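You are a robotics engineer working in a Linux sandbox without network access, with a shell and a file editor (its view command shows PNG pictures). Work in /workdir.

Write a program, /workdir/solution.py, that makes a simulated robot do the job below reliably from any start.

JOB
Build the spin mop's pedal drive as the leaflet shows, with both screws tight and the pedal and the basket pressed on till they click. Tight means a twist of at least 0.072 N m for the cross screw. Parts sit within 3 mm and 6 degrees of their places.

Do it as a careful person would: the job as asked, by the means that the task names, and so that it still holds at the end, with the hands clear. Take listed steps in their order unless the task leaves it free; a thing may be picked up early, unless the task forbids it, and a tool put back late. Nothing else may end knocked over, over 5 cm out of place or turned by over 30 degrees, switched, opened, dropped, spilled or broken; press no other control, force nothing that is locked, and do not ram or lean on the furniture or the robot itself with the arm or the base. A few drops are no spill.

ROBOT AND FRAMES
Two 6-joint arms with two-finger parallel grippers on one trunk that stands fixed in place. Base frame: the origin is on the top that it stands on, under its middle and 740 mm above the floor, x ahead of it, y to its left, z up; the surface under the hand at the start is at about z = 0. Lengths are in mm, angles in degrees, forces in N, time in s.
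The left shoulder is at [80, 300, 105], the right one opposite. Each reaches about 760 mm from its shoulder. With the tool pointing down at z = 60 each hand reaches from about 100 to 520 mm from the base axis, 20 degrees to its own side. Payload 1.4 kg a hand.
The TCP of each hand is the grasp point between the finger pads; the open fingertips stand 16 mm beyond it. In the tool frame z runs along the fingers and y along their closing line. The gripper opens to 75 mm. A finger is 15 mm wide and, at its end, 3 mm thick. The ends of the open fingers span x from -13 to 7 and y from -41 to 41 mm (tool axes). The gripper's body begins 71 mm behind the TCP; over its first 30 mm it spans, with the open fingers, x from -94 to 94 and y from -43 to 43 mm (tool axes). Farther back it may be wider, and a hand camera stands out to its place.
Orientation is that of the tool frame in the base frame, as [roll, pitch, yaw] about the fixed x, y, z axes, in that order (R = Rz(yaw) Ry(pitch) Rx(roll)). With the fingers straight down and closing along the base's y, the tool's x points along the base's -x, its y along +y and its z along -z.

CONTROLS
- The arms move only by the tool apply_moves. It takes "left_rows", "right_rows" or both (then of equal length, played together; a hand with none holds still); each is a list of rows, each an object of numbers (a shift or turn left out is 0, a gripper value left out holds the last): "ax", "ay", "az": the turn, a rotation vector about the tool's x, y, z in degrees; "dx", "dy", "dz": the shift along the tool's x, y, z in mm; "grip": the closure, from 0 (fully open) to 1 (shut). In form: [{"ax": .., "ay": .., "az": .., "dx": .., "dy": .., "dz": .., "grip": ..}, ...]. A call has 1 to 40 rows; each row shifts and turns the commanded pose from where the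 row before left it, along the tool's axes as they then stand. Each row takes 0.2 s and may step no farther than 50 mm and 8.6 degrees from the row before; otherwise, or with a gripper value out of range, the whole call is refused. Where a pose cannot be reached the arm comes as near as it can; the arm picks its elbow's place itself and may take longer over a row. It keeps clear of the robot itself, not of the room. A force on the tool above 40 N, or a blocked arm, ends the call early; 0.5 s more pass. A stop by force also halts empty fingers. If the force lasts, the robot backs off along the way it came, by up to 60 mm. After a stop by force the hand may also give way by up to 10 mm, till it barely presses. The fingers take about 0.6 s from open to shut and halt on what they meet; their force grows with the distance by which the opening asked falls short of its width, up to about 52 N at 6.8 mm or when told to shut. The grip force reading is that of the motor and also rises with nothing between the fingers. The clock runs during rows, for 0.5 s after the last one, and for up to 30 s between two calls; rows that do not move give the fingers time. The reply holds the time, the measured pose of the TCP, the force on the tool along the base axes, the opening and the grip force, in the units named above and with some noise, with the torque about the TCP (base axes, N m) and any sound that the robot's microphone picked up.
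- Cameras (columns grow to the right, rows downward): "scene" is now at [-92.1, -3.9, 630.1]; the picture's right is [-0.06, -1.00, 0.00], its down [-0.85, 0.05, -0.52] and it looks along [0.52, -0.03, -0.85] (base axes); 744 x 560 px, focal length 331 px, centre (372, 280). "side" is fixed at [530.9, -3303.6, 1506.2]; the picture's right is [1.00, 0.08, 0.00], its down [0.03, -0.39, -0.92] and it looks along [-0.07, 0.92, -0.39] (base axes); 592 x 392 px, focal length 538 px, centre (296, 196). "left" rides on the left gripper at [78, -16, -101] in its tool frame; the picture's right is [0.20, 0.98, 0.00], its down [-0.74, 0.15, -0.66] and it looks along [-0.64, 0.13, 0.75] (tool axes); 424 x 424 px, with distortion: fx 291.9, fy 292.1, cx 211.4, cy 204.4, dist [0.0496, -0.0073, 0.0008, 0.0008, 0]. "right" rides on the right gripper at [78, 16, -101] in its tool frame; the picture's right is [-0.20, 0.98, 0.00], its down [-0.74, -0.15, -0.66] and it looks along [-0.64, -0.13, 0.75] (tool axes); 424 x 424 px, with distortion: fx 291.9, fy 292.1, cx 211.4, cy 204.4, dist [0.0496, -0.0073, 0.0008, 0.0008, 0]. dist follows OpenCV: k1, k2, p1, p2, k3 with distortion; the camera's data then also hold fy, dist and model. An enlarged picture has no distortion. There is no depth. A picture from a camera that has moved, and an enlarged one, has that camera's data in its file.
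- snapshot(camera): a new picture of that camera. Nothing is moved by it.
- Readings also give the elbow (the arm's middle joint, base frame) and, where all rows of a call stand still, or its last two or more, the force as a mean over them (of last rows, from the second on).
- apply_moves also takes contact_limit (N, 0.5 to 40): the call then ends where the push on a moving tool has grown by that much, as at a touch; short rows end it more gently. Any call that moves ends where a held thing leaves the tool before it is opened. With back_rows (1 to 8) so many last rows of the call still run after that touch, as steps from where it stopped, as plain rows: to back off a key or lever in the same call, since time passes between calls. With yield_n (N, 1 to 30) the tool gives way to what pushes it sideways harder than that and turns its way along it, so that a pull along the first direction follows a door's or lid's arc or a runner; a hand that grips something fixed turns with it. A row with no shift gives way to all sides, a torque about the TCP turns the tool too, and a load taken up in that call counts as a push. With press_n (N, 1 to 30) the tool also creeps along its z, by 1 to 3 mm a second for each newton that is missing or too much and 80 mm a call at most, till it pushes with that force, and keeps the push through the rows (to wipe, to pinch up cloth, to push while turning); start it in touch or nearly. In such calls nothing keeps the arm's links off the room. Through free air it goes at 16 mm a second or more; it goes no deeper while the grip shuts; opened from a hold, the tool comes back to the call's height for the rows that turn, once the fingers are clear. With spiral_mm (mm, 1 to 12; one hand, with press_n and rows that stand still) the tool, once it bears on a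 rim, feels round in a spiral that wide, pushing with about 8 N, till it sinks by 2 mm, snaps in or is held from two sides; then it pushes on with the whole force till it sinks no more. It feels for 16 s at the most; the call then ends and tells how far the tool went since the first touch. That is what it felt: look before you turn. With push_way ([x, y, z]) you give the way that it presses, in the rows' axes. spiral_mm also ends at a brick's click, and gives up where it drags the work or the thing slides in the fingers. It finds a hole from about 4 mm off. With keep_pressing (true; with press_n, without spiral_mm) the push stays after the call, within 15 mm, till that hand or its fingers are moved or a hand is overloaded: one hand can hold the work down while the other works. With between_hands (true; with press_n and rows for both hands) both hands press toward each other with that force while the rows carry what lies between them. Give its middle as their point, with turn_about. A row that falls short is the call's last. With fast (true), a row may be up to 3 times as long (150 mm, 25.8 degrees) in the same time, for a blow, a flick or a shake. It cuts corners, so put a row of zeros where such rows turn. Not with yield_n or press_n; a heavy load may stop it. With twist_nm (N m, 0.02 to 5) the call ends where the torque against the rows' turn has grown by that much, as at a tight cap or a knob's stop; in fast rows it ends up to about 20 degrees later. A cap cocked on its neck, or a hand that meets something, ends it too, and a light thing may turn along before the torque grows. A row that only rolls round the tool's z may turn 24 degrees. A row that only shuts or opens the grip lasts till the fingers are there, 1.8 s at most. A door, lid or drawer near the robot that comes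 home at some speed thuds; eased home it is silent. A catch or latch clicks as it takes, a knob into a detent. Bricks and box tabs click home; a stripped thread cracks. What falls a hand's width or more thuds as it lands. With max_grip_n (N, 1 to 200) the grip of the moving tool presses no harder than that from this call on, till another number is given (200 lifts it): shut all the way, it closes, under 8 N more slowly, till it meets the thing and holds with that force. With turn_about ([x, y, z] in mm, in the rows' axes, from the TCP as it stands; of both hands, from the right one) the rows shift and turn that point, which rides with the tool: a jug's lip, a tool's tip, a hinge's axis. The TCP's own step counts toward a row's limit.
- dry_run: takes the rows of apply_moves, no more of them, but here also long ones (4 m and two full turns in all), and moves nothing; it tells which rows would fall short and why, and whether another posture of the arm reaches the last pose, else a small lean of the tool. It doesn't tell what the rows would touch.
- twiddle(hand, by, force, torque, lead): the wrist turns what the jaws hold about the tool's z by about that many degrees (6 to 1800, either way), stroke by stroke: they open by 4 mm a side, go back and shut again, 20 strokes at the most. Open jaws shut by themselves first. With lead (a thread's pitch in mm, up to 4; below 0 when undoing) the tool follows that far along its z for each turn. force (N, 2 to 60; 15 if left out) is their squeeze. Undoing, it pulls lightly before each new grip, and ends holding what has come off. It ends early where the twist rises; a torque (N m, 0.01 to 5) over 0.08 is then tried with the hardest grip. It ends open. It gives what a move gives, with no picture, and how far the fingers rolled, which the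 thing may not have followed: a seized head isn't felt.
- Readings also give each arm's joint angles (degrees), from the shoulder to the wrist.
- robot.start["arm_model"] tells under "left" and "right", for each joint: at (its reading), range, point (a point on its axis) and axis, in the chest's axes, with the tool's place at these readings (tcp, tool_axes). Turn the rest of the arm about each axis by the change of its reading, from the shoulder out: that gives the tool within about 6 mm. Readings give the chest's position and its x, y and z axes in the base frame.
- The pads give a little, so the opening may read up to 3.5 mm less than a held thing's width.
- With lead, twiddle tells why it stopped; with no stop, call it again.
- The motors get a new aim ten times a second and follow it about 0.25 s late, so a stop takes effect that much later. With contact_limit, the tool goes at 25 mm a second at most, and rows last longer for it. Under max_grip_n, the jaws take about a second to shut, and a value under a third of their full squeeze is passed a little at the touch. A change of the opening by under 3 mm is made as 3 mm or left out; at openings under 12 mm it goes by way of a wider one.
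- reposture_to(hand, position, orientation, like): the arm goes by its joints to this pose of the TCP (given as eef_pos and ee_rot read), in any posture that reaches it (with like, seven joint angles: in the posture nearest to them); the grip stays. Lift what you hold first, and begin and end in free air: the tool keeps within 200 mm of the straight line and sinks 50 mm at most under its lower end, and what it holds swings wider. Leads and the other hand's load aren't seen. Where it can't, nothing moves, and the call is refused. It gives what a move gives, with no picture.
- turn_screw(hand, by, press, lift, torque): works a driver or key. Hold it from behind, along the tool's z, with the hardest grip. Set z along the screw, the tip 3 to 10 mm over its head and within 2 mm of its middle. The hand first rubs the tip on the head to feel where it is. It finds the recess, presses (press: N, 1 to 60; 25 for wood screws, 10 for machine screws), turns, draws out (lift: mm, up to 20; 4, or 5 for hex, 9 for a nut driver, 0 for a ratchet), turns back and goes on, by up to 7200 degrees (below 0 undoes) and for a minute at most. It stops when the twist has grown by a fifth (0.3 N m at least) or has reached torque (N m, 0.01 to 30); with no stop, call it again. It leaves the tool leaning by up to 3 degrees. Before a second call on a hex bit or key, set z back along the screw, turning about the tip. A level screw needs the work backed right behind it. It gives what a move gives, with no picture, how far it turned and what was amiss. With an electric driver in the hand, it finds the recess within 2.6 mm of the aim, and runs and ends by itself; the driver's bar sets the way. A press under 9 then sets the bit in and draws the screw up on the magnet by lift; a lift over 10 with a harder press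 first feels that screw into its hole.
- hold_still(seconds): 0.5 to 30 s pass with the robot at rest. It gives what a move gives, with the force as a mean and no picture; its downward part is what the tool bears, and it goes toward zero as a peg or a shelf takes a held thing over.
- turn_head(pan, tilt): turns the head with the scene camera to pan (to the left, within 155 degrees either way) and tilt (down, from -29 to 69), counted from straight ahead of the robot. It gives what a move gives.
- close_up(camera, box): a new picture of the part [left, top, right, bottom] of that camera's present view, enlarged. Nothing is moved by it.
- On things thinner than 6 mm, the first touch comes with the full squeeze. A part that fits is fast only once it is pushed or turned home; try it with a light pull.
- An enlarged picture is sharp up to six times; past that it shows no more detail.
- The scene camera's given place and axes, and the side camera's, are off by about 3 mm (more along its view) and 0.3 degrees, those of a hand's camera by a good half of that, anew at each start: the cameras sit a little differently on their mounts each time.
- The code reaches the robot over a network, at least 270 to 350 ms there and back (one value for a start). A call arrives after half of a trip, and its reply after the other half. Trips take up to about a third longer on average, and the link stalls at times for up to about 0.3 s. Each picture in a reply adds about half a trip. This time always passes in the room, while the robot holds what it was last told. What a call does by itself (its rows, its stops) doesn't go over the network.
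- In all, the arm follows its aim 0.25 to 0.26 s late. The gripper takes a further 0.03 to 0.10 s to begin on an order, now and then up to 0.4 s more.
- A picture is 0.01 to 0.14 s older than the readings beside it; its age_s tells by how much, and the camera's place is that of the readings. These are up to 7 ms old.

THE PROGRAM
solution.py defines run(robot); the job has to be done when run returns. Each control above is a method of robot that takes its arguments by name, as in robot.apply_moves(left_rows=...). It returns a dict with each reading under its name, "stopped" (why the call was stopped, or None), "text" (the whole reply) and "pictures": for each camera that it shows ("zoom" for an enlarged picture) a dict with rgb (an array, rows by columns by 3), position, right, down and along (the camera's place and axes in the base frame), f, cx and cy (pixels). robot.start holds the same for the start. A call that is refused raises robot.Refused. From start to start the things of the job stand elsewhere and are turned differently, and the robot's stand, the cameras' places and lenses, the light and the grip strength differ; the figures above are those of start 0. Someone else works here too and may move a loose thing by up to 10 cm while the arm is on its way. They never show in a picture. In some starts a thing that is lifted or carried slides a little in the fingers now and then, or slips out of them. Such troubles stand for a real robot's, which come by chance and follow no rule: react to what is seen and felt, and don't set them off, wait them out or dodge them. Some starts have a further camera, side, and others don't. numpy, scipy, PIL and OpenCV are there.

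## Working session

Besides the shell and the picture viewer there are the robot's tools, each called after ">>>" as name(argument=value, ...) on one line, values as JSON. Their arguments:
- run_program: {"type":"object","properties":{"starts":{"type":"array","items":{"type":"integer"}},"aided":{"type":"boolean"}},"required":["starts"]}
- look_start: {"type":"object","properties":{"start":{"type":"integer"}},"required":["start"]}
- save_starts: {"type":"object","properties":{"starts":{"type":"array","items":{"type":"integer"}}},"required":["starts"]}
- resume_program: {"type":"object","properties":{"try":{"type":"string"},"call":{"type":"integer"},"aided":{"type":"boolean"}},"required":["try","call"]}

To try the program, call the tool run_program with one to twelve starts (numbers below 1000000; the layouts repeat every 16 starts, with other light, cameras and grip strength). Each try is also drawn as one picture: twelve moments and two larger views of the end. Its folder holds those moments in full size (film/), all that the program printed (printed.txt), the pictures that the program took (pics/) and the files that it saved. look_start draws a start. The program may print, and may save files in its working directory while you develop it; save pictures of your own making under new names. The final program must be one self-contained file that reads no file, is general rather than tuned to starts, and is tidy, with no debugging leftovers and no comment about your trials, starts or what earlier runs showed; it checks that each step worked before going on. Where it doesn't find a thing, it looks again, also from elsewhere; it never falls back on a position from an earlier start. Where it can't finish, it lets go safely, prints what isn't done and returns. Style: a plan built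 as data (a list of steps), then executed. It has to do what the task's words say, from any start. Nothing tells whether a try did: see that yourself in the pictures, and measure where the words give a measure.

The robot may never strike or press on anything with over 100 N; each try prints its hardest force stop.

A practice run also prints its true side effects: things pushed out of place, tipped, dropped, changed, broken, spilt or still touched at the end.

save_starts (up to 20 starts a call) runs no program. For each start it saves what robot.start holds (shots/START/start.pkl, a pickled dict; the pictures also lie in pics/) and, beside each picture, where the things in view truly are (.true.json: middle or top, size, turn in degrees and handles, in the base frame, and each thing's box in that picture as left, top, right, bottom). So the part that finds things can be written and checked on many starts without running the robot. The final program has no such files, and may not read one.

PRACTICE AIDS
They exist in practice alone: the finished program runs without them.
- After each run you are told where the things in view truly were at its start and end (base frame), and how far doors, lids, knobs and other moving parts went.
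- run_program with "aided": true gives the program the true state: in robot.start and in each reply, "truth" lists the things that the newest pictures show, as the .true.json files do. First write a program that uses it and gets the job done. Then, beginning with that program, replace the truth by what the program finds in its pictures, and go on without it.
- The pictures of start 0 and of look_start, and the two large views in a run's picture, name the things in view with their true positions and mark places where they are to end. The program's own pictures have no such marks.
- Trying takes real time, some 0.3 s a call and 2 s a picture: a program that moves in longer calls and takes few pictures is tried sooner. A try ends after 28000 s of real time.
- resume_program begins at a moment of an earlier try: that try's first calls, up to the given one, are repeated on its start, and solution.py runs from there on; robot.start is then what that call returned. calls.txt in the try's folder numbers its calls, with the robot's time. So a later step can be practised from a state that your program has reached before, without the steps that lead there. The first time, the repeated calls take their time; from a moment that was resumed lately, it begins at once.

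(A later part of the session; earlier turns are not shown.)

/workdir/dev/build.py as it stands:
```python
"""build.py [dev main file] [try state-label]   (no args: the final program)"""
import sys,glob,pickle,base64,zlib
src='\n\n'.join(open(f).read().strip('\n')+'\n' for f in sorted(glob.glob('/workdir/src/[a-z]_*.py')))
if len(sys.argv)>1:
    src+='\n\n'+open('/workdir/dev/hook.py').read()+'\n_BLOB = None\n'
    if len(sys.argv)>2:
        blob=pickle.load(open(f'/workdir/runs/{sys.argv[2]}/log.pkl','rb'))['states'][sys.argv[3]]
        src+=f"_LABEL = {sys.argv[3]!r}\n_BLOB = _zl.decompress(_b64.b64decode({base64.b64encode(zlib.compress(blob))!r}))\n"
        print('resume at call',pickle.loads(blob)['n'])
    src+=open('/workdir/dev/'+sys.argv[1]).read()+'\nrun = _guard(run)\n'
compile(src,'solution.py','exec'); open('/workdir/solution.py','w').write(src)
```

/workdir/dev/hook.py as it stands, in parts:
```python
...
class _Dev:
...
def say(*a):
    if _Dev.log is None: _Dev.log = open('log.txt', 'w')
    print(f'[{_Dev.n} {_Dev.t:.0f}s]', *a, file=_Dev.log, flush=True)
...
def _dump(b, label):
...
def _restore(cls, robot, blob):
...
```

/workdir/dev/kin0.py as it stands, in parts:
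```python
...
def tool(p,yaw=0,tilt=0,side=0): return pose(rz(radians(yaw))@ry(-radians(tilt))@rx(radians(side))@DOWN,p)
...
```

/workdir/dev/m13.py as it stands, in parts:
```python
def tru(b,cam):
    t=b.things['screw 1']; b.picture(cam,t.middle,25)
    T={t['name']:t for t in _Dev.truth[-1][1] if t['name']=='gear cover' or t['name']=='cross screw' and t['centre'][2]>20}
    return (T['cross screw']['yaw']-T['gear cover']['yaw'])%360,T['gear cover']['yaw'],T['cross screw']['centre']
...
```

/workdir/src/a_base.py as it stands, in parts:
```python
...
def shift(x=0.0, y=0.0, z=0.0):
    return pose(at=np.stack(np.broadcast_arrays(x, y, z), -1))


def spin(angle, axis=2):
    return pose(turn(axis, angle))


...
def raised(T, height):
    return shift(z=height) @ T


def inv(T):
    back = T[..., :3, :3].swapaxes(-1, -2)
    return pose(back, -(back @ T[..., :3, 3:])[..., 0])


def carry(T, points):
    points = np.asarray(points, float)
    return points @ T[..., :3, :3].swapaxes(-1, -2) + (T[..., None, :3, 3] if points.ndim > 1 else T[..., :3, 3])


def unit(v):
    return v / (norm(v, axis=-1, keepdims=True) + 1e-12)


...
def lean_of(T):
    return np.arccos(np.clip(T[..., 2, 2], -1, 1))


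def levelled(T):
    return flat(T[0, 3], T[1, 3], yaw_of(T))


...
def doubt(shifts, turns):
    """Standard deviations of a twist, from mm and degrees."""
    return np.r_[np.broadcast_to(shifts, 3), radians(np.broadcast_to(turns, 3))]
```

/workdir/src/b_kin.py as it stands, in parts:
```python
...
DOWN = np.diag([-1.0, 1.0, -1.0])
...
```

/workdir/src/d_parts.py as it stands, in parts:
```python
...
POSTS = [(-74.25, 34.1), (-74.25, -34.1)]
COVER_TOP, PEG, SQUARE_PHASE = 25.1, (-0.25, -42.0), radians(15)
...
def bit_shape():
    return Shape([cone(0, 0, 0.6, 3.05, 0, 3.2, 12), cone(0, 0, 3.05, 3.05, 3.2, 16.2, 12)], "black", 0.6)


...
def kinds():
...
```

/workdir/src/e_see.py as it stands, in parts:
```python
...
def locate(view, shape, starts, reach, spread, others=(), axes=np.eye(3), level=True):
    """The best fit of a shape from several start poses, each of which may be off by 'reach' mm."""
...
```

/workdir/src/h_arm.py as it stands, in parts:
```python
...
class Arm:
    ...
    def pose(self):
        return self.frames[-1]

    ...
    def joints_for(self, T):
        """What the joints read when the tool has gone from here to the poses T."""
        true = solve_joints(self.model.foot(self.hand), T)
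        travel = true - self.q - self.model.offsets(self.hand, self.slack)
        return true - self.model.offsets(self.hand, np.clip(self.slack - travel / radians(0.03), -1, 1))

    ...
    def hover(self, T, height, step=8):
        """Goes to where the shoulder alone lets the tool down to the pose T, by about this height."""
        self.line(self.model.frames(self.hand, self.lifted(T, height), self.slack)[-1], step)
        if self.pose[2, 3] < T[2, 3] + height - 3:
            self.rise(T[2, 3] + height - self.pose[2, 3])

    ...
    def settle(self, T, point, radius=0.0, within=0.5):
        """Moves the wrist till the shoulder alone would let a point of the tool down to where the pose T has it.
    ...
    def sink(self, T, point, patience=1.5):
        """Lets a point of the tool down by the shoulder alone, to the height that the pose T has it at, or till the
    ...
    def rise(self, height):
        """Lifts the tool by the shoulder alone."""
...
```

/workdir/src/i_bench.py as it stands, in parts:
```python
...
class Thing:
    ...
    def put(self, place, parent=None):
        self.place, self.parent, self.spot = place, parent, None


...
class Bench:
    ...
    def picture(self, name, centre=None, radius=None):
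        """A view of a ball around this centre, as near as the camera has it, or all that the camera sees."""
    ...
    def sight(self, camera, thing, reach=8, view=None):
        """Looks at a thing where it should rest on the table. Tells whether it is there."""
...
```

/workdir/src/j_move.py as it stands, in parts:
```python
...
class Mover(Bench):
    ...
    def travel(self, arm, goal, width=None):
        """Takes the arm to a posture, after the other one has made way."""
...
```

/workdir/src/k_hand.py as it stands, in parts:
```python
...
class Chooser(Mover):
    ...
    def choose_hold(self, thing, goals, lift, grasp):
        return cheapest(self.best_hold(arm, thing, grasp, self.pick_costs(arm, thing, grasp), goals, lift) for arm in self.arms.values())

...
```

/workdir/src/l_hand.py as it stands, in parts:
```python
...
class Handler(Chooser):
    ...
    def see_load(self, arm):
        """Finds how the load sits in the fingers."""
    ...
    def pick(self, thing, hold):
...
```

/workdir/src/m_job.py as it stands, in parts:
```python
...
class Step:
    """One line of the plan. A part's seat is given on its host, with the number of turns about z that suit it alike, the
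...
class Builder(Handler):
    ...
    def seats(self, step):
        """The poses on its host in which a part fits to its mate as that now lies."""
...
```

```bash
cd /workdir; cat src/d_parts.py
```

```text
# ---------------------------------------------------------------- the things of the job
# Each has its origin in the middle of its underside, the spring in its very middle. The housing's tongue points along -y.

FLOOR, WALL_TOP, INNER_WALL, CHANNEL_X, AXLE_Y = 4.0, 12.0, 44.6, -49.85, 2.05
PINS = {"white gear": -31.13, "yellow gear": 16.86, "spindle": 59.9}
POSTS = [(-74.25, 34.1), (-74.25, -34.1)]
COVER_TOP, PEG, SQUARE_PHASE = 25.1, (-0.25, -42.0), radians(15)
SCREW_SHANK, SCREW_LENGTH, SPRING_ON_REST = 14.0, 18.0, 11.6
CARD = shift(y=-94) @ spin(radians(-27), 0)


def housing_shape():
    solids = [box(-86, 86, -47, 47, 0, FLOOR), box(-61.85, -37.9, -105.2, -47, 0, FLOOR)]
    solids += [box(*outline, FLOOR, WALL_TOP) for outline in (
        (-86, 86, 44.6, 47), (83.55, 86, -47, 44.6), (-86, -83.55, -47, 44.6), (-83.55, -59.35, -47, -44.6),
        (-40.35, 83.55, -47, -44.6))]
    solids += [box(*outline, FLOOR, 9) for outline in (
        (-61.85, -59.35, -105.2, 44.6), (-40.35, -37.9, -105.2, -20.4), (-59.35, -40.35, -105.2, -102.7),
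        (-45.65, -43.05, 20.4, 44.6))]
    solids += [cone(x, y, 6, 6, FLOOR, 35.1) for x, y in POSTS]
    for x, top in zip(PINS.values(), (31.5, 31.5, 26.5)):
        solids += [cone(x, AXLE_Y, 2.72, 2.72, FLOOR, top - 1.5), cone(x, AXLE_Y, 2.72, 1.5, top - 1.5, top)]
    return Shape(solids, "teal", 1.5, [edge for x, y in POSTS for edge in hole(x, y, 35.1, 2.5)])


def cover_shape():
    boss = PINS["spindle"], AXLE_Y
    solids = [box(-86, 86, -47, 47, 0, COVER_TOP), box(-25.65, 13.35, -5.5, 9.5, COVER_TOP, 35.2),
              cone(*boss, 14, 14, COVER_TOP, 37, 40)]
    return Shape(solids, "teal", 1.5, hole(*boss, 37, 7.1, 32) + [edge for x, y in POSTS for edge in hole(x, y, COVER_TOP, 2.87)])


def bar_shape():
    outline, peg = tooth(2.41, 8.1, (1.9, 1.95, 0.55)), shift(*PEG)
    solids = [box(-8.5, 2.41, -57, 57, 0, 9.55), box(2.41, 8.23, -57, -0.57, 0, 9.55),
              box(-3.95, 3.95, -3.95, 3.95, 9.55, 16.5, frame=peg), Solid(square(3.95), square(3.2), 16.5, 18.3, frame=peg)]
    return Shape(solids + [Solid(outline, outline, 0, 8.9, frame=shift(y=10.25 + 7.85 * k)) for k in range(6)], "black", 1.2)


def spring_shape(phase=0.0):
    t = np.linspace(-3.5, 3.5, 113)
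    along = np.interp(t, [-3.5, -2.85, 2.85, 3.5], [-13.8, -13.13, 13.13, 13.8])
    return Shape([], None, 0.7, wire(np.c_[5.1 * sin(2 * pi * t + phase), along, 5.1 * cos(2 * pi * t + phase)], 0.75))


def rest_shape():
    return Shape([box(-16, 16, -22, 22, 0, 5.5), box(6.45, 9.75, -20.2, 20.2, 5.5, 8.7), box(-9.75, -6.45, -20.2, 20.2, 5.5, 8.7)],
                 "wood", 1.0)


def yellow_shape():
    return Shape(gear(22, 0, 10) + gear(10, 10, 21.1) + [cone(0, 0, 8.1, 8.1, 21.1, 29, 32)], "yellow", 1.0, hole(0, 0, 29, 4.25))


def white_shape():
    return Shape(gear(28, 11.9, 20) + [cone(0, 0, 8.1, 8.1, 20, 29.1, 32)], "white", 1.0, hole(0, 0, 29.1, 4.25))


def spindle_shape():
    top = spin(SQUARE_PHASE)
    return Shape(gear(12, 0, 9.9) + [
        cone(0, 0, 6.39, 6.39, 9.9, 46, 32), cone(0, 0, 6.39, 4.6, 46, 47, 32), box(-4.19, 4.19, -4.19, 4.19, 47, 62.5, frame=top),
        Solid(square(4.19), square(2.8), 62.5, 63.9, frame=top)], "red", 1.0)


def pedal_shape():
    inner, outer = bevelled(23.6, 14.5, 0.9), bevelled(25, 15.9, 1.5)
    ribs = [box(-21, 21, y - 1.27, y + 1.27, 13.8, 16) for y in 6.04 * (np.arange(4) - 1.5)]
    return Shape([Solid(inner, outer, 9.2, 10.6), Solid(outer, outer, 10.6, 12.4), Solid(outer, inner, 12.4, 13.8)] + ribs, "blue", 1.0)


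def basket_shape():
    slope = np.tan(pi / 40)
    low, high = (np.array([[r - 2.4, (2.4 - r) * slope], [r, -r * slope], [r, r * slope], [r - 2.4, (r - 2.4) * slope]]) for r in (46.4, 61.9))
    wall = [Solid(low, high, 0, 62, edged=False, frame=spin(k * pi / 20)) for k in range(40)]
    rim = cone(0, 0, 46.4, 61.9, 0, 62, 60).edges + hole(0, 0, 62, 59.5, 60)
    return Shape(wall + [cone(0, 0, 46.4, 46.4, 0, 3, 40, edged=False), box(-7.7, 7.7, -7.7, 7.7, 3, 22.4)], "white", 2.0, rim)


def screw_shape():
    return Shape([cone(0, 0, 1.45, 2.45, 0, 0.8, 16), cone(0, 0, 2.45, 2.45, 0.8, SCREW_SHANK, 16),
                  cone(0, 0, 4.62, 4.62, SCREW_SHANK, 17, 20), cone(0, 0, 4.62, 3.73, 17, SCREW_LENGTH, 20)], None, 0.5,
                 hole(0, 0, SCREW_LENGTH, 2.96))


def block_shape():
    return Shape([box(-36, 36, -20, 20, 0, 3), box(-28, 28, -13, 13, 3, 11)], "wood", 1.2, hole(-15, 0, 11, 2.6) + hole(15, 0, 11, 2.6))


def bit_shape():
    return Shape([cone(0, 0, 0.6, 3.05, 0, 3.2, 12), cone(0, 0, 3.05, 3.05, 3.2, 16.2, 12)], "black", 0.6)


def driver_shape():
    profile = [(101.6, 7), (103.6, 10.7), (108.6, 13.1), (118.6, 12), (128.6, 11.9), (139.6, 15.2), (153.6, 15.9), (177, 16.3),
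               (197, 14.9), (202, 10.8), (204.7, 7)]
    section = ring(0, 0, 1, 20) / norm(ring(0, 0, 1, 20), 2.5, axis=1, keepdims=True) * [0.93, 1]
    handle = [Solid(r0 * section, r1 * section, z0, z1, SMOOTH, SMOOTH) for (z0, r0), (z1, r1) in zip(profile, profile[1:])]
    return Shape(handle + bit_shape().solids, "handle", 1.5)


def leaflet_shape():
    return Shape([box(-210, 210, 0, 1, 0, 297, frame=CARD)], None, 4.0)


def slab(x0, x1, y0, y1, top, bottom=0):
    return box(x0, x1, y0, y1, bottom, top, edged=False)


def post(r, top, x=0, y=0, bottom=0):
    return cone(x, y, 1.04 * r, 1.04 * r, bottom, top, 8, edged=False)


TIP, PAD_X = 16.0, 1.0
ANY_WAY, EITHER_WAY, ACROSS = tuple(range(0, 360, 15)), (0, 180), (90, 270)


@dataclass(eq=False)
class Grasp:
    """Where a thing is pinched, in its own frame; how far below that the fingertips may go; its width there; the turns
    of the closing line from its y, the tilts about that line and the leans about its y; the force; and the turns about
    its z through which it is to be swung at its goal. The angles are in degrees."""
    centre: tuple
    depth: float
    width: float
    yaws: tuple
    tilts: tuple = (0, 8, -8, 16, -16, 24, -24, 32, -32, -40, -47)
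    leans: tuple = (0,)
    force: float = 30
    swings: tuple = (0,)

    @cached_property
    def poses(self):
        """The tool's poses in the thing's frame."""
        lean, yaw, tilt = radians(list(product(self.leans, self.yaws, self.tilts))).T
        depth = (self.depth - 5 * np.abs(sin(tilt))) / cos(tilt)
        return pose(turn(1, lean) @ turn(2, yaw) @ turn(1, tilt) @ DOWN, self.centre) @ shift(-PAD_X, 0, depth - TIP)


class HeadGrasp(Grasp):
    """A lying screw's head, pinched from behind and above by the very ends of the fingers."""

    @cached_property
    def poses(self):
        lean, yaw = radians(list(product(self.leans, self.yaws))).T
        upright = lean < radians(-65)
        x, depth = np.where(upright, 1.5, np.where(yaw > 0, 2.5, 0.5)), np.where(upright, 3.2, 2.9)
        return pose(turn(1, lean) @ turn(2, yaw) @ DOWN, self.centre) @ shift(-x, 0, depth - TIP)


@dataclass
class Kind:
    """A thing's shape, the turn after which it looks the same, the rough solids that the hands keep clear of,
    its grasps (all but the first only serve to move it about the table), how it lies on the table, into how many
    turns that look nearly alike its period falls, and the merit that a fit must have for it to count as found."""
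    shape: Shape
    period: float
    blocks: list
    grasps: list = ()
    lie: np.ndarray = field(default_factory=lambda: np.eye(4))
    twins: int = 1
    least: float = 0.72

    @cached_property
    def hull(self):
        """Points all over the rough solids."""
        return np.concatenate([np.r_[s.corners, (s.corners + np.roll(s.corners, 1, 0)) / 2] for s in self.blocks])

    @cached_property
    def footprint(self):
        """Points all over the ground that it takes as it lies."""
        corners = carry(self.lie, self.hull)
        grid = np.mgrid[-120:121:12.0, -120:121:12.0, 0:1].reshape(3, -1).T
        under = carry(inv(self.lie), grid)
        below = np.any([solid.hides(under, np.tile(self.lie[2, :3], (len(under), 1))) for solid in self.blocks], axis=0)
        return np.r_[under[below], self.hull[cv2.convexHull(corners[:, :2].astype(np.float32), returnPoints=False)[:, 0]]]


def kinds():
    housing, cover, rest, block = housing_shape(), cover_shape(), rest_shape(), block_shape()
    handle = Grasp((0, 0, 163), 11.5, 32.2, EITHER_WAY, leans=(-85.6,), force=200)
    return {
        "housing": Kind(housing, 2 * pi, housing.solids[:11] + [post(6, 35.1, *at) for at in POSTS]
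                        + [post(2.7, 31.5, x, AXLE_Y) for x in PINS.values()],
                        [Grasp((PINS["yellow gear"], AXLE_Y, 21), 7, 5.4, ANY_WAY, force=52)]),
        "cover": Kind(cover, 2 * pi, cover.solids[:2] + [post(14, 37, PINS["spindle"], AXLE_Y)],
                      [Grasp((-4, 2, 30.5), 4.2, 15, EITHER_WAY, force=40), Grasp((PINS["spindle"], AXLE_Y, 32), 5.7, 28, ANY_WAY, force=52)]),
        "basket": Kind(basket_shape(), pi / 2, [cone(0, 0, 50, 65, 0, 62, 8, edged=False)],
                       [Grasp((0, 0, 18), 6, 15.4, EITHER_WAY + ACROSS, (-8, -14, -20, -26), force=52)]),
        "white gear": Kind(white_shape(), pi / 14, [post(37.4, 20), post(8.1, 29)], [Grasp((0, 0, 25), 3.8, 16.2, ANY_WAY)]),
        "yellow gear": Kind(yellow_shape(), pi, [post(29.9, 10), post(14.9, 21.1), post(8.1, 29)],
                            [Grasp((0, 0, 25.5), 3.4, 16.2, ANY_WAY)], twins=11),
        "spindle": Kind(spindle_shape(), pi / 2, [post(17.3, 10), post(6.4, 64)], [Grasp((0, 0, 39), 8, 12.8, ANY_WAY)], twins=3),
        "bar": Kind(bar_shape(), 2 * pi, [slab(-8.5, 8.2, -57, 57, 9.6), post(5, 18.3, *PEG)], [Grasp((-0.13, -15, 7), 2.7, 16.7, ACROSS)]),
        "pedal": Kind(pedal_shape(), pi, [slab(-25, 25, -16, 16, 16)],
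                      [Grasp((0, 0, 11.5), 7.5, 31.8, EITHER_WAY, force=52), Grasp((0, 0, 11.5), 7.5, 50, ACROSS)]),
        "rest": Kind(rest, pi, rest.solids),
        "block": Kind(block, pi, block.solids),
        "screwdriver": Kind(driver_shape(), 2 * pi, [slab(-15, 15, -17, 17, 205, 102), slab(-3, 3, -5, 5, 102)],
                            [replace(handle, yaws=(0,), swings=(-55, 0, 55)), handle], shift(-102, 0, 3) @ spin(radians(85.6), 1), least=0.58),
        "spring": Kind(spring_shape(), pi, [slab(-6, 6, -14.5, 14.5, 6, -6)],
                       [Grasp((0, 0, 0), 2.6, 11.7, ACROSS, force=15), Grasp((0, 0, 1.5), 3.5, 29, EITHER_WAY, force=8)], shift(z=5.85)),
        "screw": Kind(screw_shape(), 2 * pi, [post(4.6, SCREW_LENGTH)],
                      [HeadGrasp((0, 0, 15.5), 0, 9.2, EITHER_WAY, leans=(-38, -42, -46, -54, -63, -72, -80, -88), force=45)],
                      shift(z=3.6) @ spin(radians(80), 1) @ shift(z=-9)),
        "leaflet": Kind(leaflet_shape(), 2 * pi, [Solid(rect(-215, 215, -99, 97), rect(-215, 215, 38, 97), 0, 270, edged=False),
                                                  slab(-2000, 2000, 105, 500, 2000)]),
    }
```

```bash
cd /workdir; cat src/e_see.py
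```

```text
# ---------------------------------------------------------------- pictures

def tint(colour, rgb):
    """How much white-balanced pixels (the table is 1, 1, 1) look like the colour, from 0 to 1."""
    r, g, b = rgb[..., 0], rgb[..., 1], rgb[..., 2]
    level = (r + g + b) / 3 + 0.05
    pale = np.clip((0.5 - (rgb.max(-1) - rgb.min(-1)) / level) / 0.2, 0, 1)
    if colour == "teal":
        value = (np.minimum(g, b + 0.1 * level) - r - 1.5 * np.maximum(0, b - g - 0.12 * level)) / level / 0.55
    elif colour == "yellow":
        value = (np.minimum(r, g / 0.8) - b) / level / 0.9 * np.clip((g / (r + 0.01) - 0.66) / 0.08, 0, 1)
    elif colour == "wood":
        value = (r - b) / level / 0.55 * np.clip((g / (r + 0.01) - 0.48) / 0.08, 0, 1)
    elif colour == "red":
        value = (r - 1.35 * np.maximum(g, b)) / level / 0.7
    elif colour == "blue":
        value = (b - np.maximum(r, 1.15 * g)) / level / 0.45
    elif colour == "black":
        value = (0.85 - level) / 0.4 * pale
    elif colour == "handle":
        value = tint("red", rgb) + tint("black", rgb)
    else:
        value = (level - 0.85) / 0.6 * pale
    return np.clip(value, 0, 1)


def sample(image, pixels):
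    """Bilinear values of the image at a grid of pixels."""
    grid = pixels.astype(np.float32)
    return cv2.remap(image, grid[..., 0], grid[..., 1], cv2.INTER_LINEAR, borderMode=cv2.BORDER_REPLICATE)


def blurred(image, sigma):
    return cv2.GaussianBlur(image, (0, 0), sigma)


def slopes(image):
    return [cv2.Sobel(image, cv2.CV_32F, 1 - k, k, scale=1 / 8) for k in (0, 1)]


class View:
    """An undistorted picture with its lens; 'pose' is the best guess of where the camera stood."""

    def __init__(self, picture, where, white=None, covers=(), camera=None):
        self.raw, self.camera = picture["rgb"], camera
        self.f, self.centre = float(picture["f"]), np.array([picture["cx"], picture["cy"]]) - 0.5
        self.size = np.array(self.raw.shape[1::-1])
        self.pose, self.covers = where, covers
        self.white = self.table_colour() if white is None else white
        self.rgb = self.raw.astype(np.float32) / self.white.astype(np.float32)
        self.tints, self.levels = {}, {}

    def table_colour(self):
        """The commonest grey that is not dark."""
        pixels = cv2.blur(self.raw, (5, 5))[::4, ::4].reshape(-1, 3).astype(float)
        grey = pixels[(np.ptp(pixels, axis=1) < 0.22 * pixels.mean(1)) & (pixels.mean(1) > 75)]
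        return np.median(grey, axis=0) if len(grey) > 50 else np.full(3, 135.0)

    @cached_property
    def grain(self):
        """The slope that mere noise gives."""
        return float(np.median(norm(np.dstack(slopes(blurred(self.rgb, 0.9)))[::3, ::3], axis=2)))

    @cached_property
    def free(self):
        """The pixels that none of the covering outlines (the robot's own body) takes."""
        mask = np.ones(self.raw.shape[:2], np.uint8)
        for points in self.covers:
            ahead = points[points[:, 2] > 10]
            if len(ahead) > 2:
                cv2.fillConvexPoly(mask, cv2.convexHull(self.pixel(ahead).clip(-2e4, 2e4).round().astype(np.int32)), 0)
        return mask

    @cached_property
    def speckle(self):
        """Small grey marks on grey ground, as bare metal makes them."""
        smooth = blurred(self.rgb, 0.7)
        ground = cv2.medianBlur(self.raw, 31) / self.white.astype(np.float32)
        grey = (np.ptp(smooth, axis=2) < 0.3 * smooth.mean(2) + 0.03) & (np.ptp(ground, axis=2) < 0.25 * ground.mean(2))
        return np.clip(np.abs(smooth.mean(2) / (ground.mean(2) + 0.02) - 1) / 0.25 - 0.15, 0, 1) * grey

    @cached_property
    def strange(self):
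        """The pixels that show neither the bare table nor a shadow on it."""
        smooth = blurred(self.rgb, 1.2)
        level = smooth.mean(2)
        return cv2.morphologyEx(((np.ptp(smooth, axis=2) > 0.22 * level) | (level < 0.42)).astype(np.uint8), cv2.MORPH_OPEN, np.ones((3, 3)))

    def tinted(self, colour):
        if colour not in self.tints:
            self.tints[colour] = tint(colour, blurred(self.rgb, 0.7))
        return self.tints[colour]

    def features(self, colour, scale):
        """At a reduced scale: the edges' direction (as a doubled angle) and the slope of the tint."""
        if (colour, scale) not in self.levels:
            small = cv2.resize(self.rgb, None, fx=scale, fy=scale, interpolation=cv2.INTER_AREA)
            gx, gy = slopes(blurred(small, 0.6))
            strength = (gx * gx + gy * gy).sum(2)
            layers = [layer.sum(2) / (strength + 0.04 ** 2) for layer in (gx * gx - gy * gy, 2 * gx * gy)]
            layers += [-3 * g for g in slopes(tint(colour, small))] if colour else [0 * strength] * 2
            free = cv2.resize(self.free, small.shape[1::-1], interpolation=cv2.INTER_NEAREST)
            self.levels[colour, scale] = blurred(np.dstack(layers) * free[..., None], 0.7)
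        return self.levels[colour, scale]

    def pixel(self, local):
        return self.centre + self.f * local[..., :2] / np.maximum(local[..., 2:], 1.0)

    def project(self, points):
        return self.pixel(carry(inv(self.pose), points))

    def rays(self, pixels):
        offsets = (np.asarray(pixels, float) - self.centre) / self.f
        return np.concatenate([offsets, np.ones_like(offsets[..., :1])], -1) @ self.pose[:3, :3].T

    def on_level(self, pixels, z):
        ways = self.rays(pixels)
        return self.pose[:3, 3] + ways * ((z - self.pose[2, 3]) / np.minimum(ways[..., 2:], -1e-3))

    def shows(self, pixels, margin=3):
        column, row = np.moveaxis(pixels.round().clip(0, self.size - 1).astype(int), -1, 0)
        return ((pixels > margin) & (pixels < self.size - 1 - margin)).all(-1) & (self.free[row, column] > 0)


class Edges:
    """The edge points of a shape at the pose T that a view shows, given other things that may hide them."""

    def __init__(self, view, shape, T, others=(), most=500):
        self.view, self.shape = view, shape
        points, tangents, n1, n2, kind = shape.marks
        eye = carry(inv(T), view.pose[:3, 3])
        ways = unit(eye - points)
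        f1, f2 = (n1 * ways).sum(1), (n2 * ways).sum(1)
        contour = np.where(kind == WIRE, True, (f1 * f2 < 0) & (kind != OPENING))
        use = contour | np.where(kind == OPENING, f2 > 0.2, (f1 > 0) & (f2 > 0) & (kind == SHARP))
        use &= np.abs((tangents * ways).sum(1)) < 0.97
        pick = np.flatnonzero(use)
        pick = pick[np.linspace(0, len(pick) - 1, min(len(pick), 3 * most)).astype(int)]
        points, tangents, n1, n2, kind, ways, contour = (x[pick] for x in (points, tangents, n1, n2, kind, ways, contour))
        outward = unit(np.cross(tangents, ways))
        outward *= np.sign(np.where(kind == WIRE, n1[:, 2], (outward * (n1 + n2)).sum(1)) + 1e-9)[:, None]
        points = points + outward * np.abs(n1[:, 2:]) * (kind == WIRE)[:, None]
        lifted = points + 0.12 * outward * contour[:, None] + 0.3 * ways
        shown = ~shape.hides(lifted, ways)
        whole = shown.sum()
        shown &= view.shows(view.project(carry(T, points)))
        for other, place in others:
            into = inv(place) @ T
            shown[shown] = ~other.hides(carry(into, lifted[shown]), ways[shown] @ into[:3, :3].T)
        self.share = shown.sum() / max(whole, 1)
        keep = np.flatnonzero(shown)
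        keep = keep[np.linspace(0, len(keep) - 1, min(len(keep), most)).astype(int)]
        self.index = pick[keep]
        self.points, self.tangents, self.outward = points[keep], tangents[keep], outward[keep]
        gap = 0.2 + 2.5 * norm(eye - shape.centre) / view.f
        self.outline = contour[keep] & ~shape.hides(self.points + gap * self.outward + 60 * ways[keep], -ways[keep])

    def drawn(self, local):
        """Pixels and outward normals of the points, with the shape at this pose in the camera's frame."""
        at = self.view.pixel(carry(local, self.points))
        along = self.view.pixel(carry(local, self.points + 0.1 * self.tangents)) - at
        normal = unit(along[:, ::-1] * [1, -1])
        out = self.view.pixel(carry(local, self.points + 0.1 * self.outward)) - at
        return at, normal * np.sign((normal * out).sum(1) + 1e-12)[:, None]

    def search(self, local, reach):
        """Looks along each point's normal for the picture's edge: its pixel, the normal and a weight."""
        at, normal = self.drawn(local)
        steps = np.arange(-np.ceil(reach) - 4, np.ceil(reach) + 4.1, 0.5)
        line = at[:, None] + normal[:, None] * steps[:, None]
        side = (normal[:, ::-1] * [1, -1])[:, None]
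        colours = sum(sample(self.view.rgb, line + k * side) for k in (-1, 0, 1)) / 3
        slope = norm(gaussian_filter1d(colours, 1.6, axis=1, order=1), axis=2) * 2
        score = slope / (slope + 0.12)
        if self.shape.colour:
            own = sample(self.view.tinted(self.shape.colour), line)
            inner, outer = np.roll(own, 5, 1), np.roll(own, -5, 1)
            change = np.clip(inner - outer, 0, 1)
            score *= np.where(self.outline[:, None], 0.15 + 0.85 * change, 0.1 + 0.4 * np.maximum(inner, outer))
        peak = (slope >= np.roll(slope, 1, 1)) & (slope > np.roll(slope, -1, 1)) & (np.abs(steps) <= reach)
        best = np.argmax(score * peak * np.exp(-0.5 * (steps / (0.7 * reach)) ** 2), axis=1).clip(1, len(steps) - 2)
        rows = np.arange(len(at))
        left, mid, right = slope[rows, best - 1], slope[rows, best], slope[rows, best + 1]
        offset = steps[best] + 0.25 * np.clip((right - left) / np.maximum(2 * mid - left - right, 1e-6), -2, 2)
        found = at + normal * offset[:, None]
        clear = peak[rows, best] & (mid > max(0.012, 2.2 * min(self.view.grain, 0.015))) & self.view.shows(found, 2)
        return found, normal, score[rows, best] * clear

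    def terms(self, local, found, normal, weight, spread):
        """Normal equations for a twist of the shape in its own frame, and the points' misses in pixels."""
        p = carry(local, self.points)
        miss = ((found - self.view.pixel(p)) * normal).sum(1)
        pull = np.c_[normal, -(normal * p[:, :2]).sum(1) / p[:, 2]] * (self.view.f / p[:, 2:]) @ local[:3, :3]
        J = np.c_[pull, np.cross(self.points, pull)]
        w = weight * np.clip(1 - (miss / spread) ** 2, 0, 1) ** 2
        return (J.T * w) @ J, J.T @ (w * miss), miss


@dataclass
class Fit:
    """A shape fitted to a picture: its pose, the share of its outline and of all its edges that the picture
    bears out, the share of them that is in sight, and the information on the pose."""
    view: View
    pose: np.ndarray
    outline: float = 0.0
    edges: float = 0.0
    share: float = 0.0
    information: np.ndarray = field(default_factory=lambda: np.zeros((6, 6)))

    def __post_init__(self):
        self.local = inv(self.view.pose) @ self.pose
        self.merit = (self.outline + self.edges) / 2

    def covariance(self, shape):
        """The doubt of the pose, with that which flaws of the shape add, most of all to its distance."""
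        flaw = 0.1 if shape.colour else 0.3
        depth = (inv(self.local)[:3, 3] - shape.centre) * flaw / shape.radius
        flaws = np.diag(np.r_[[0.1] * 3, [flaw / shape.radius] * 3] ** 2) + np.pad(np.outer(depth, depth), (0, 3))
        return np.linalg.inv(self.information + np.diag(doubt(100, 60) ** -2)) + flaws


def stiffness_of(shape, T, spread, axes):
    """The information on a twist of the shape at T, given the doubt of its middle along and about the axes."""
    into = adjoint(pose(axes.T @ T[:3, :3]) @ pose(at=-shape.centre))
    return into.T @ np.diag(1 / spread ** 2) @ into


def fit(view, shape, start, spread, reach, others=(), axes=np.eye(3)):
    """Refines a pose on the edges. 'spread' is the start's doubt along and about the axes;
    'reach' is how far, in mm, the edges are sought at first."""
    stiffness, T = stiffness_of(shape, start, spread, axes), start
    for stage, share in enumerate((1, 0.7, 0.45, 0.25, 0.12, 0, 0)):
        if stage in (0, 2, 5):
            edges = Edges(view, shape, T, others)
            if len(edges.points) < 12:
                return Fit(view, start)
        local = inv(view.pose) @ T
        pixels = max(2.5, min(45, share * reach * view.f / max(carry(local, shape.centre)[2], 50)))
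        found, normal, weight = edges.search(local, pixels)
        trust = min(1, 150 / len(weight)) / (0.15 * pixels) ** 2
        for narrow in (1.6, 1.0, 0.7):
            H, push, miss = edges.terms(inv(view.pose) @ T, found, normal, weight * trust, narrow * pixels)
            T = T @ from_twist(np.linalg.solve(H + stiffness, push - stiffness @ to_twist(inv(start) @ T)))
    borne = (np.abs(miss) < 1.3) & (weight > 0.03)
    outline = (borne & (weight > 0.05))[edges.outline].mean() if edges.outline.sum() > 12 else borne.mean()
    return Fit(view, T, outline, borne.mean(), edges.share, H)


def sweep(view, shape, T, reach, others=(), level=True):
    """Slides the shape's edges over the picture by up to 'reach' mm. Gives the best score and the pose there,
    at the same height or, if not 'level', at the same distance."""
    edges = Edges(view, shape, T, others, 250)
    if len(edges.points) < 12:
        return 0.0, T
    local = inv(view.pose) @ T
    middle = carry(local, shape.centre)
    scale = 2 ** (np.round(2 * np.log2(min(1, max(middle[2], 50) / (view.f * shape.grain * 0.8)))) / 2)
    at, normal = edges.drawn(local)
    at = ((at + 0.5) * scale - 0.5).round().astype(int)
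    low, span = at.min(0), int(reach * view.f / max(middle[2], 50) * scale) + 1
    template = np.zeros((*(at.max(0) - low + 1)[::-1], 4), np.float32)
    nx, ny = normal.T
    np.add.at(template, tuple((at - low).T[::-1]), np.c_[nx * nx - ny * ny, 2 * nx * ny, normal * edges.outline[:, None]])
    window = cv2.warpAffine(view.features(shape.colour, scale), np.float32([[1, 0, span - low[0]], [0, 1, span - low[1]]]),
                            (template.shape[1] + 2 * span, template.shape[0] + 2 * span), flags=cv2.INTER_NEAREST)
    _, score, _, best = cv2.minMaxLoc(cv2.matchTemplate(window, template, cv2.TM_CCORR) / len(at))
    pixel, centre = view.pixel(middle) + (np.array(best) - span) / scale, carry(T, shape.centre)
    there = view.on_level(pixel, centre[2]) if level else view.pose[:3, 3] + view.rays(pixel) * middle[2]
    return score, pose(at=there - centre) @ T


def locate(view, shape, starts, reach, spread, others=(), axes=np.eye(3), level=True):
    """The best fit of a shape from several start poses, each of which may be off by 'reach' mm."""
    swept = sorted((sweep(view, shape, T, reach, others, level) for T in starts), key=lambda s: -s[0])
    if reach > 15:
        near = carry(swept[0][1], shape.centre)
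        swept = [sweep(view, shape, pose(at=near - carry(T, shape.centre)) @ T, 0.3 * shape.radius + 3, others, level) for T in starts]
        swept.sort(key=lambda s: -s[0])
    fits = [fit(view, shape, T, spread, 1.5 * shape.grain + 0.03 * shape.radius, others, axes) for T in [starts[0]] + [T for _, T in swept[:3]]]
    return max(fits, key=lambda f: f.merit * min(1, 0.5 + f.share / 0.3) + 0.02 * (f is fits[0]))
```

```bash
cd /workdir; cat src/f_body.py; cat dev/v.py dev/lib.py dev/tr.py dev/t11.py dev/sub.py; ls runs | tail -12
```

```text
# ---------------------------------------------------------------- the robot's body

FINGER = np.array([[14.9, -3.5, 3.0], [-14.1, -35.5, 7.7], [-61.0, -80.0, 28.0]])  # tool z, x of the slanted edge, thickness
STRAIGHT_EDGE, FINGERS_SEEM_NEARER = 6.5, 1.4
FOLDED = radians([0, -35, 25, -25, 0, 0])
MAST = [Solid(rect(-25, 25, -25, 25), rect(-190, -140, -25, 25), 0, 560, edged=False), slab(-50, 42, -45, 45, 25)]
ARM_BASE = [post(48, 110), slab(-42, 42, -104, 104, 6)]
KEEP_OUT = [Solid(ring(0, 0, 46, 8), ring(-120, 0, 42, 8), 0, 600, edged=False)] + MAST[1:] + [
    solid for y in (300, -300) for solid in (post(60, 165, 60, y), slab(18, 102, y - 104, y + 104, 6))]


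def fingers(width, sections=2):
    """The fingers' shape in the tool's frame."""
    solids = []
    for side, k in product((1, -1), range(sections)):
        outer, inner = (rect(far, STRAIGHT_EDGE, *sorted([side * width / 2, side * (width / 2 + thick)])) for _, far, thick in FINGER[k:k + 2])
        solids.append(Solid(inner, outer, FINGER[k + 1, 0], FINGER[k, 0]))
    return Shape(solids, "black", 0.6)


def gripper_balls(hand, width):
    """Balls that fill the gripper, in the tool's frame: x, y, z, radius and the room that each should have."""
    balls = []
    for z in (14.4, 11, 7, 2, -4, -11, -20, -32, -46):
        far, r = np.interp(-z, -FINGER[:, 0], FINGER[:, 1]), np.interp(-z, -FINGER[:, 0], FINGER[:, 2]) / 2
        xs = np.linspace(far + r, STRAIGHT_EDGE - r, 2 + int((STRAIGHT_EDGE - far - 2 * r) / (2.2 * r + 2)))
        balls += [(x, side * (width / 2 + r), z, r, 1.5 + r / 2) for x in xs for side in (1, -1)]
    balls += [(x, y, -85, 17, 8) for x in (-78, -52, -26, -2) for y in (-36, -12, 12, 36)]
    balls += [(-44, 0, -125, 38, 12), (-44, 0, -165, 42, 15), (78, -16 * SIDES[hand], -101, 20, 8)]
    return np.array(balls + [(x, -10 * SIDES[hand], -120, 14, 8) for x in (20, 50)])


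def arm_balls(frames):
    """Balls that fill an arm from its shoulder to its wrist, for the frames that 'chain' gives."""
    steps = np.linspace(0, 1, 6)[:, None]
    links = steps * LINKS[2], FOREARM - (1 - steps) * [205, 0, 0], [[55, 0, -30], [55, 0, -80]]
    centres = np.concatenate([carry(frame, points) for frame, points in zip(frames[1:4], links)], -2)
    return centres, np.array([50, 40, 36, 36, 42, 55, 48, 38, 34, 34, 38, 46, 42, 42.0])


def arm_outlines(frames, hand, width):
    """Clouds of points whose hulls cover what the arm hides in a picture."""
    star = unit(np.array([v for v in product((-1, 0, 1), repeat=3) if any(v)], float))
    centres, radii = arm_balls(frames)
    balls = gripper_balls(hand, width)
    centres, radii = np.r_[centres, carry(frames[-1], balls[:, :3])], np.r_[radii, balls[:, 3]] + 10
    last = len(centres) - 1
    groups = [[k, k + 1] for k in range(11)] + [range(14, last - 4), [11, 12, 13, last - 4, last - 3], [last - 2, last - 1, last]]
    clouds = [(centres[group, None] + radii[group, None, None] * star).reshape(-1, 3) for group in map(list, groups)]
    return clouds + [carry(foot_of(hand), solid.corners) for solid in ARM_BASE]


class Obstacles:
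    """What a hand keeps clear of: the table, convex solids, the balls of the other arm and clutter of unknown shape."""

    def __init__(self, placed, balls, clutter):
        planes = [np.resize(np.c_[s.normals, -s.offsets], (10, 4)) @ inv(T) for solids, T in placed for s in solids]
        self.planes, self.balls, self.clutter = np.array(planes, np.float32), balls, clutter

    def room(self, points, radii, over_table=True):
        """The free distance around each ball."""
        spots = points.reshape(-1, 3).astype(np.float32)
        low, high = spots.min(0), spots.max(0)
        least = (self.planes[..., :3] * np.where(self.planes[..., :3] > 0, low, high)).sum(2) + self.planes[..., 3]
        free = np.minimum(spots[:, 2] if over_table else 80, self.clutter.distance(spots))
        for planes in self.planes[least.max(1) < 80]:
            free = np.minimum(free, (planes[:, :3] @ spots.T + planes[:, 3:]).max(0))
        for centre, radius in zip(*self.balls):
            if norm(centre - centre.clip(low, high)) < radius + 80:
                free = np.minimum(free, norm(spots - centre, axis=1) - radius)
        return free.reshape(points.shape[:-1]) - radii


class Clutter:
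    """A map of the places where something other than bare table or a known thing was seen."""
    CELL, CORNER, SIZE, HEIGHT = 4.0, np.array([-200.0, -900.0]), (300, 450), 33.0

    def __init__(self):
        self.taken = np.zeros(self.SIZE, bool)
        self.apart = np.full(self.SIZE, 1e3, np.float32)
        self.cells = np.dstack([np.dstack(np.indices(self.SIZE)) * self.CELL + self.CORNER, np.full(self.SIZE, 10.0)])

    def update(self, view, strange, known):
        pixels = view.project(self.cells)
        seen = view.shows(pixels) & (sample(known, pixels) == 0)
        self.taken = np.where(seen, sample(strange, pixels) > 0, self.taken)
        self.apart = cv2.distanceTransform((~self.taken).astype(np.uint8), cv2.DIST_L2, 5).clip(0, 250) * self.CELL

    def distance(self, points):
        i, j = ((points[:, :2] - self.CORNER) / self.CELL).round().clip(0, np.array(self.SIZE) - 1).astype(int).T
        aside, above = self.apart[i, j] - self.CELL, points[:, 2] - self.HEIGHT
        return np.where((aside > 0) & (above > 0), np.hypot(aside, above), np.maximum(aside, above))


"""v.py run n1 n2 ... : pictures with the last fit drawn (prefix r = raw)"""
from lib import *
from PIL import Image
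K=kinds()
import functools
load=functools.cache(load)
def raw(run,n): return cv2.imdecode(load(run)['pics'][n],1) if 'pics' in load(run) else np.array(Image.open(f'/workdir/runs/{run}/pics/{mapped(run,n)}').convert('RGB'))
def mapped(run,n):
    cs=[int(l.split()[0]) for l in open(f'/workdir/runs/{run}/calls.txt') if 'close_up' in l]
    return sorted(f.split('/')[-1] for f in glob.glob(f'/workdir/runs/{run}/pics/*zoom.png'))[cs.index(n)]
def view_of(run,F):
    return View(dict(rgb=raw(run,F['n']),f=F['f'],cx=F['centre'][0]+.5,cy=F['centre'][1]+.5),F['pose'],F['white'],F['covers'],F['cam'])
def others_of(F):
    return [(K[n.rstrip(' 12')].shape,T) for n,T in F['others'] if norm(T[:3,3]-F['found'][:3,3])<200]+([(fingers(F['hand'][0]),F['hand'][1])] if F['hand'] else [])
if __name__=='__main__':
    run=sys.argv[1]; L=load(run); ims=[]; args=sys.argv[2:]
    for a in args:
        n=min(L['pics'],key=lambda m:abs(m-int(a.lstrip('r'))-.1)); Fs={F['name']:F for F in L['fits'] if F['n']==n}
        if a[0]=='r' or not Fs: im=raw(run,n)
        else:
            for k,F in enumerate(Fs.values()):
                v=view_of(run,F)
                if k: v.raw=im
                im=overlay(v,[(K[F['name'].rstrip(' 12')].shape,F['found'])],others_of(F),1)
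        ims.append(im if im.shape[1]<500 else cv2.resize(im,(563,424),interpolation=cv2.INTER_AREA)[:,70:494])
    sheet(ims,'a.png',min(3,len(ims)) if len(ims)!=4 else 2,1,args)
import glob,pickle,time,sys
sys.path.insert(0,'/workdir/dev')
for _f in sorted(glob.glob('/workdir/src/[a-y]_*.py')): exec(compile(open(_f).read(),_f,'exec'))
from util import sheet, load
np.set_printoptions(precision=2,suppress=True,linewidth=170)
def overlay(view,items,others=(),scale=2):
    im=cv2.resize(view.raw,None,fx=scale,fy=scale,interpolation=cv2.INTER_CUBIC)
    for shape,T in items:
        e=Edges(view,shape,T,others,2500)
        if not len(e.points): continue
        at,_=e.drawn(inv(view.pose)@T)
        for a,o in zip(((at+.5)*scale-.5).round().astype(int),e.outline):
            cv2.circle(im,tuple(map(int,a)),1 if scale>1.5 else 0,(255,0,255) if o else (255,255,0),-1)
    return im
def bundle(build,x,step,items,pose_of,reach=(4,3,2.5,2.5,2.5,2.5)):
    """items: (view, others, key); pose_of(x,key) -> pose. Least squares on the distance to found edge points."""
    from scipy.spatial import cKDTree
    from scipy.optimize import least_squares
    x0=x.copy()
    for r in reach:
        S=build(x); obs=[]
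        for v,o,key in items:
            T=pose_of(x,key); e=Edges(v,S,T,o,600); found,n,w=e.search(inv(v.pose)@T,r); obs.append((v,key,e.index,e.outward*(np.abs(S.marks[2][e.index,2])*(S.marks[4][e.index]==WIRE))[:,None],found,n,w,S.marks[0][e.index]))
        base=S; w0=np.abs(S.marks[2][:,2]).max()
        def res(y):
            S=build(x+y*step,base); out=[]
            for v,key,idx,off,found,n,w,_ in obs:
                p=S.marks[0][idx]+off*np.abs(S.marks[2][:,2]).max()/w0
                out.append(((found-v.project(carry(pose_of(x+y*step,key),p)))*n).sum(1)*np.sqrt(w))
            return np.r_[np.concatenate(out),(x+y*step-x0)/step*.3]
        s=least_squares(res,np.zeros(len(x)),loss='cauchy',f_scale=.5,diff_step=None,jac=lambda y:np.array([(res(y+d*.02)-res(y))/.02 for d in np.eye(len(y))]).T,max_nfev=5); x=x+s.x*step
    return x
class Fake:
    """Serves saved scene tiles."""
    def __init__(s,n,k=0):
        s.L=load(f'009_start{n}'); s.start=dict(s.L['start']); s.use(k); s.truth=[]
        for t in s.L['truth']:
            if not any(u['name']==t['name'] and norm(np.subtract(u['centre'],t['centre']))<5 for u in s.truth): s.truth.append(t)
    def use(s,k):
        S=s.L['sets'][k]; T=S['tiles']; s.start.update(S['read']); s.p=T[0]
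        s.big=np.vstack([np.hstack([t['rgb'] for t in T[3*j:3*j+3]]) for j in range(3)])
    def close_up(s,camera,box):
        z=744/(box[2]-box[0])/3; M=np.float32([[z,0,-3*box[0]*z+(z-1)/2],[0,z,-3*box[1]*z+(z-1)/2]])
        src=s.big if z>=1 else cv2.GaussianBlur(s.big,(0,0),.35/z)
        return {'pictures':{'zoom':dict(s.p,rgb=cv2.warpAffine(src,M,(744,560),flags=cv2.INTER_CUBIC),f=s.p['f']*z,cx=(s.p['cx']-3*box[0])*z,cy=(s.p['cy']-3*box[1])*z)}}
exec(open('/workdir/dev/hook.py').read().split('_view_init = View')[0].split('class _Dev')[0])
def restore(run,label,cls=None):
    """Bench state of a try, with a dummy robot."""
    src=open('/workdir/dev/hook.py').read(); g=dict(globals()); exec(src[src.index('class _Dev'):src.index('def say')]+src[src.index('def _restore'):src.index('def _save')],g)
    class R: start=pickle.load(open('/workdir/shots/0/start.pkl','rb'))
    return g['_restore'](cls or globals().get('Builder',Mover),R,load(run)['states'][label])
"""tr.py run n1 n2.. : truth relative to the housing"""
from lib import *
L=load(sys.argv[1])
for a in sys.argv[2:]:
    T=[t for n,t in L['truth'] if n==int(a)]
    if not T: print(a,'none'); continue
    for t in T[0]: print(a,{k:v for k,v in t.items() if k not in('box',)})
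# planning feasibility on all layouts from the truth
from lib import *
import json
from t4 import NAMES
say=lambda *a:None
def bench_for(n):
    class R: start=pickle.load(open(f'/workdir/shots/{n}/start.pkl','rb'))
    b=Builder(R); T={}
    for f in glob.glob(f'/workdir/shots/{n}/pics/*.true.json'):
        for t in json.load(open(f))['things']: T.setdefault(t['name'],[]).append(t)
    for name,t in b.things.items():
        k=name.rstrip(' 12'); c=T.get(NAMES.get(k,k))
        if not c or name in('spring','screw 2'): continue
        c=c[0]; P=flat(*c['centre'][:2],radians(c['yaw']))
        t.put(P@shift(y=29) if k=='housing' else P@spin(pi*(k=='screwdriver'))@t.kind.lie)
    if b.things['rest'].place is not None: b.things['spring'].put(shift(z=11.6),b.things['rest'])
    return b
def goals(b,name):
    S=lambda x,y,z,a:shift(x,y,z)@spin(radians(np.array(a,float)))
    if name=='bar': return S(CHANNEL_X,-42,4,[0]),9
    if name=='spring': return S(-52.5,30,9.9,[0,180]),9
    if name in PINS: return S(PINS[name],AXLE_Y,4,range(0,360,30)),27
    if name=='cover': return S(0,0,12,[0]),56
    if name=='pedal': return S(-50.1,-85,13.5,[0,180]),10
    if name=='basket': return S(PINS['spindle'],AXLE_Y,50,[20,110,200,290]),19
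    return S(*POSTS[name=='screw 2'],31,range(0,360,10)),7
if __name__=='__main__':
  for n in range(16):
    b=bench_for(n); h=b.things['housing']; out=[]; t0=time.time()
    s1=b.things['screw 1']
    b.things['screw 2'].put(flat(250,-150,1.0*n)@s1.kind.lie)
    for name in ['bar','spring','yellow gear','spindle','white gear','cover','screw 1','screw 2','pedal','basket']:
        t=b.things[name]; seats,entry=goals(b,name)
        if t.place is None: out.append(name[:3]+' ?'); t.put(seats[0],h); continue
        hold=b.choose_hold(t,h.pose@seats,entry+24); s=f'{name[:3]} {hold.cost:.0f}'+(hold.arm.hand[0] if hold.arm else '')
        if 'screw' in name and hold.arm: s+='ab'[int((t.pose@hold.grasp)[2,0]>0)]
        if hold.cost>9 and name!='spring': s+=f'/{b.choose_relay(t,h.pose@seats,entry+24).cost:.0f}'
        out.append(s); t.put(seats[0],h)
    print(n,' | '.join(out),round(time.time()-t0))
def sub(p,*pairs):
    p='/workdir/'+(p if '/' in p else 'src/'+p); s=open(p).read()
    for a,b in zip(pairs[::2],pairs[1::2]):
        assert a in s,(p,a); s=s.replace(a,b)
    open(p,'w').write(s)

def between(p,a,b,new):
    p='/workdir/'+(p if '/' in p else 'src/'+p); s=open(p).read(); i=s.index(a); j=s.index(b,i) if b else len(s); open(p,'w').write(s[:i]+new+s[j:])
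027_start16
027_start22
027_start23
027_start30
028_start16
029_start16
030_start16
031_start16
032_start16
033_start16
034_start16
035_start16
```

```bash
cd /workdir; cat > dev/m14.py <<'EOF'
def tru(b):
    b.picture('scene',b.things['cover'].middle,100)
    T={t['name']:t for t in _Dev.truth[-1][1] if t['name']!='cross screw' or t['centre'][2]>20}
    c=T.get('gear cover'); s=T.get('cross screw'); d=[t for n,t in T.items() if 'driver' in n]
    return (s and c and round((s['yaw']-c['yaw'])%360,1)),c and c['yaw'],s and s['centre'],[{k:v for k,v in t.items() if k not in('box','name','size')} for t in d]
def find_bit(b,arm,height=None):
    d,c=arm.load,b.things['cover']
    view=b.picture('scene',(d.pose[:3,3]+c.middle)/2,90)
    b.sight('scene',c,8,view)
    start=d.pose if height is None else raised(d.pose,height-d.pose[2,3])
    found=locate(view,bit_shape(),[start],14,doubt([3,3,0.1],0.5))
    miss=found.pose[:3,3]-d.pose[:3,3]
    say('bit',view.n,found.outline,found.edges,found.share,'miss',miss)
    if found.merit>0.5:
        grip=carry(d.pose,[0,0,163]); a,e=d.pose[:3,3]-grip,found.pose[:3,3]-grip
        R=Rotation.from_rotvec(np.cross(unit(a),unit(e))).as_matrix()
        d.place=inv(arm.pose)@pose(R@d.pose[:3,:3],found.pose[:3,3])
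def run(robot):
    b=_restore(Builder,robot,_BLOB); c=b.things['cover']; d=b.things['screwdriver']
    old=d.place; d.kind.lie=kinds()['screwdriver'].lie; d.put(levelled(old)@spin(pi)@d.kind.lie)
    step=Step('',None,'screwdriver','cover',(*POSTS[0],26.6),turns=24,entry=2.5,lift=30)
    hold=b.choose_hold(d,c.pose@b.seats(step),30,d.kind.grasps[0]); arm=hold.arm
    say('hold',hold.cost,arm.hand,degrees(lean_of(d.pose@hold.tool@pose(DOWN))))
    b.pick(d,hold)
    b.goal=inv(c.pose)@hold.goal
    start=hold.goal@spin(radians(55))
    b.travel(arm,arm.joints_for(raised(start,30)@inv(d.place)))
    b.see_load(arm); say('q',degrees(arm.q)); find_bit(b,arm); say(tru(b))
    _dump(b,'up')
    T=c.pose@shift(14,-10,-1.5)@b.goal@spin(radians(55))
    arm.hover(T@inv(d.place),10); find_bit(b,arm)
    s=arm.sink(raised(T,-8)@inv(d.place),d.place[:3,3],0.7)-8; say('touch',s,arm.force); find_bit(b,arm,c.pose[2,3]+COVER_TOP); say(tru(b))
    arm.rise(12); find_bit(b,arm)
    for k in range(2):
        T=c.pose@b.goal@spin(radians(55))
        arm.hover(raised(T,2.5)@inv(d.place),5); find_bit(b,arm)
    T=c.pose@b.goal@spin(radians(55))
    arm.settle(raised(T,2.5)@inv(d.place),d.place[:3,3]); find_bit(b,arm); say('over',d.pose[:3,3]-T[:3,3],tru(b))
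    _dump(b,'over')
    s=arm.sink(raised(T,-3)@inv(d.place),d.place[:3,3],0.7)-3; say('in',s,d.pose[:3,3]-T[:3,3],arm.force,tru(b))
    _dump(b,'in')
EOF
python dev/build.py m14.py 035_start16 snug
```

```text
resume at call 665
```

>>> resume_program(try="035_start16", call=665, aided=true)

```text
start 16: the program ran to its end; ended at 1205 s after 69 calls; force stops 0; side effects: wj md driver is still touched; picture: runs/036_start16/film.png
truly, at the start (base frame, mm): gear housing middle [406.0, -62.0, 18.0], turned -104.0 degrees; toothed bar middle [83.0, 128.0, 10.0], turned 140.0 degrees; return spring middle [401.0, 127.0, 12.0], turned 106.0 degrees; yellow gear middle [336.0, -227.0, 15.0], turned -73.0 degrees; red spindle middle [394.0, -335.0, 32.0], turned -108.0 degrees; white gear middle [275.0, 192.0, 15.0], turned 54.0 degrees; gear cover middle [410.0, 322.0, 19.0], turned 103.0 degrees; spin basket middle [543.0, -256.0, 31.0], turned 88.0 degrees; pedal middle [361.0, -454.0, 8.0], turned -17.0 degrees; screw block middle [249.0, -336.0, 6.0], turned -90.0 degrees; spring rest middle [401.0, 126.0, 5.0], turned -74.0 degrees; leaflet middle [615.0, 150.0, 133.0], turned -90.0 degrees; cross screwdriver middle [200.0, -60.0, 15.0], turned -121.0 degrees
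truly, at the end (base frame, mm): gear cover middle [315.0, -77.0, 32.0], turned 66.0 degrees; cross screw middle [181.0, -196.0, 3.0], turned -71.0 degrees; spin basket middle [543.0, -256.0, 31.0], turned 88.0 degrees; pedal middle [361.0, -454.0, 8.0], turned -17.0 degrees; screw block middle [249.0, -336.0, 6.0], turned -90.0 degrees; spring rest middle [401.0, 127.0, 5.0], turned -74.0 degrees
```

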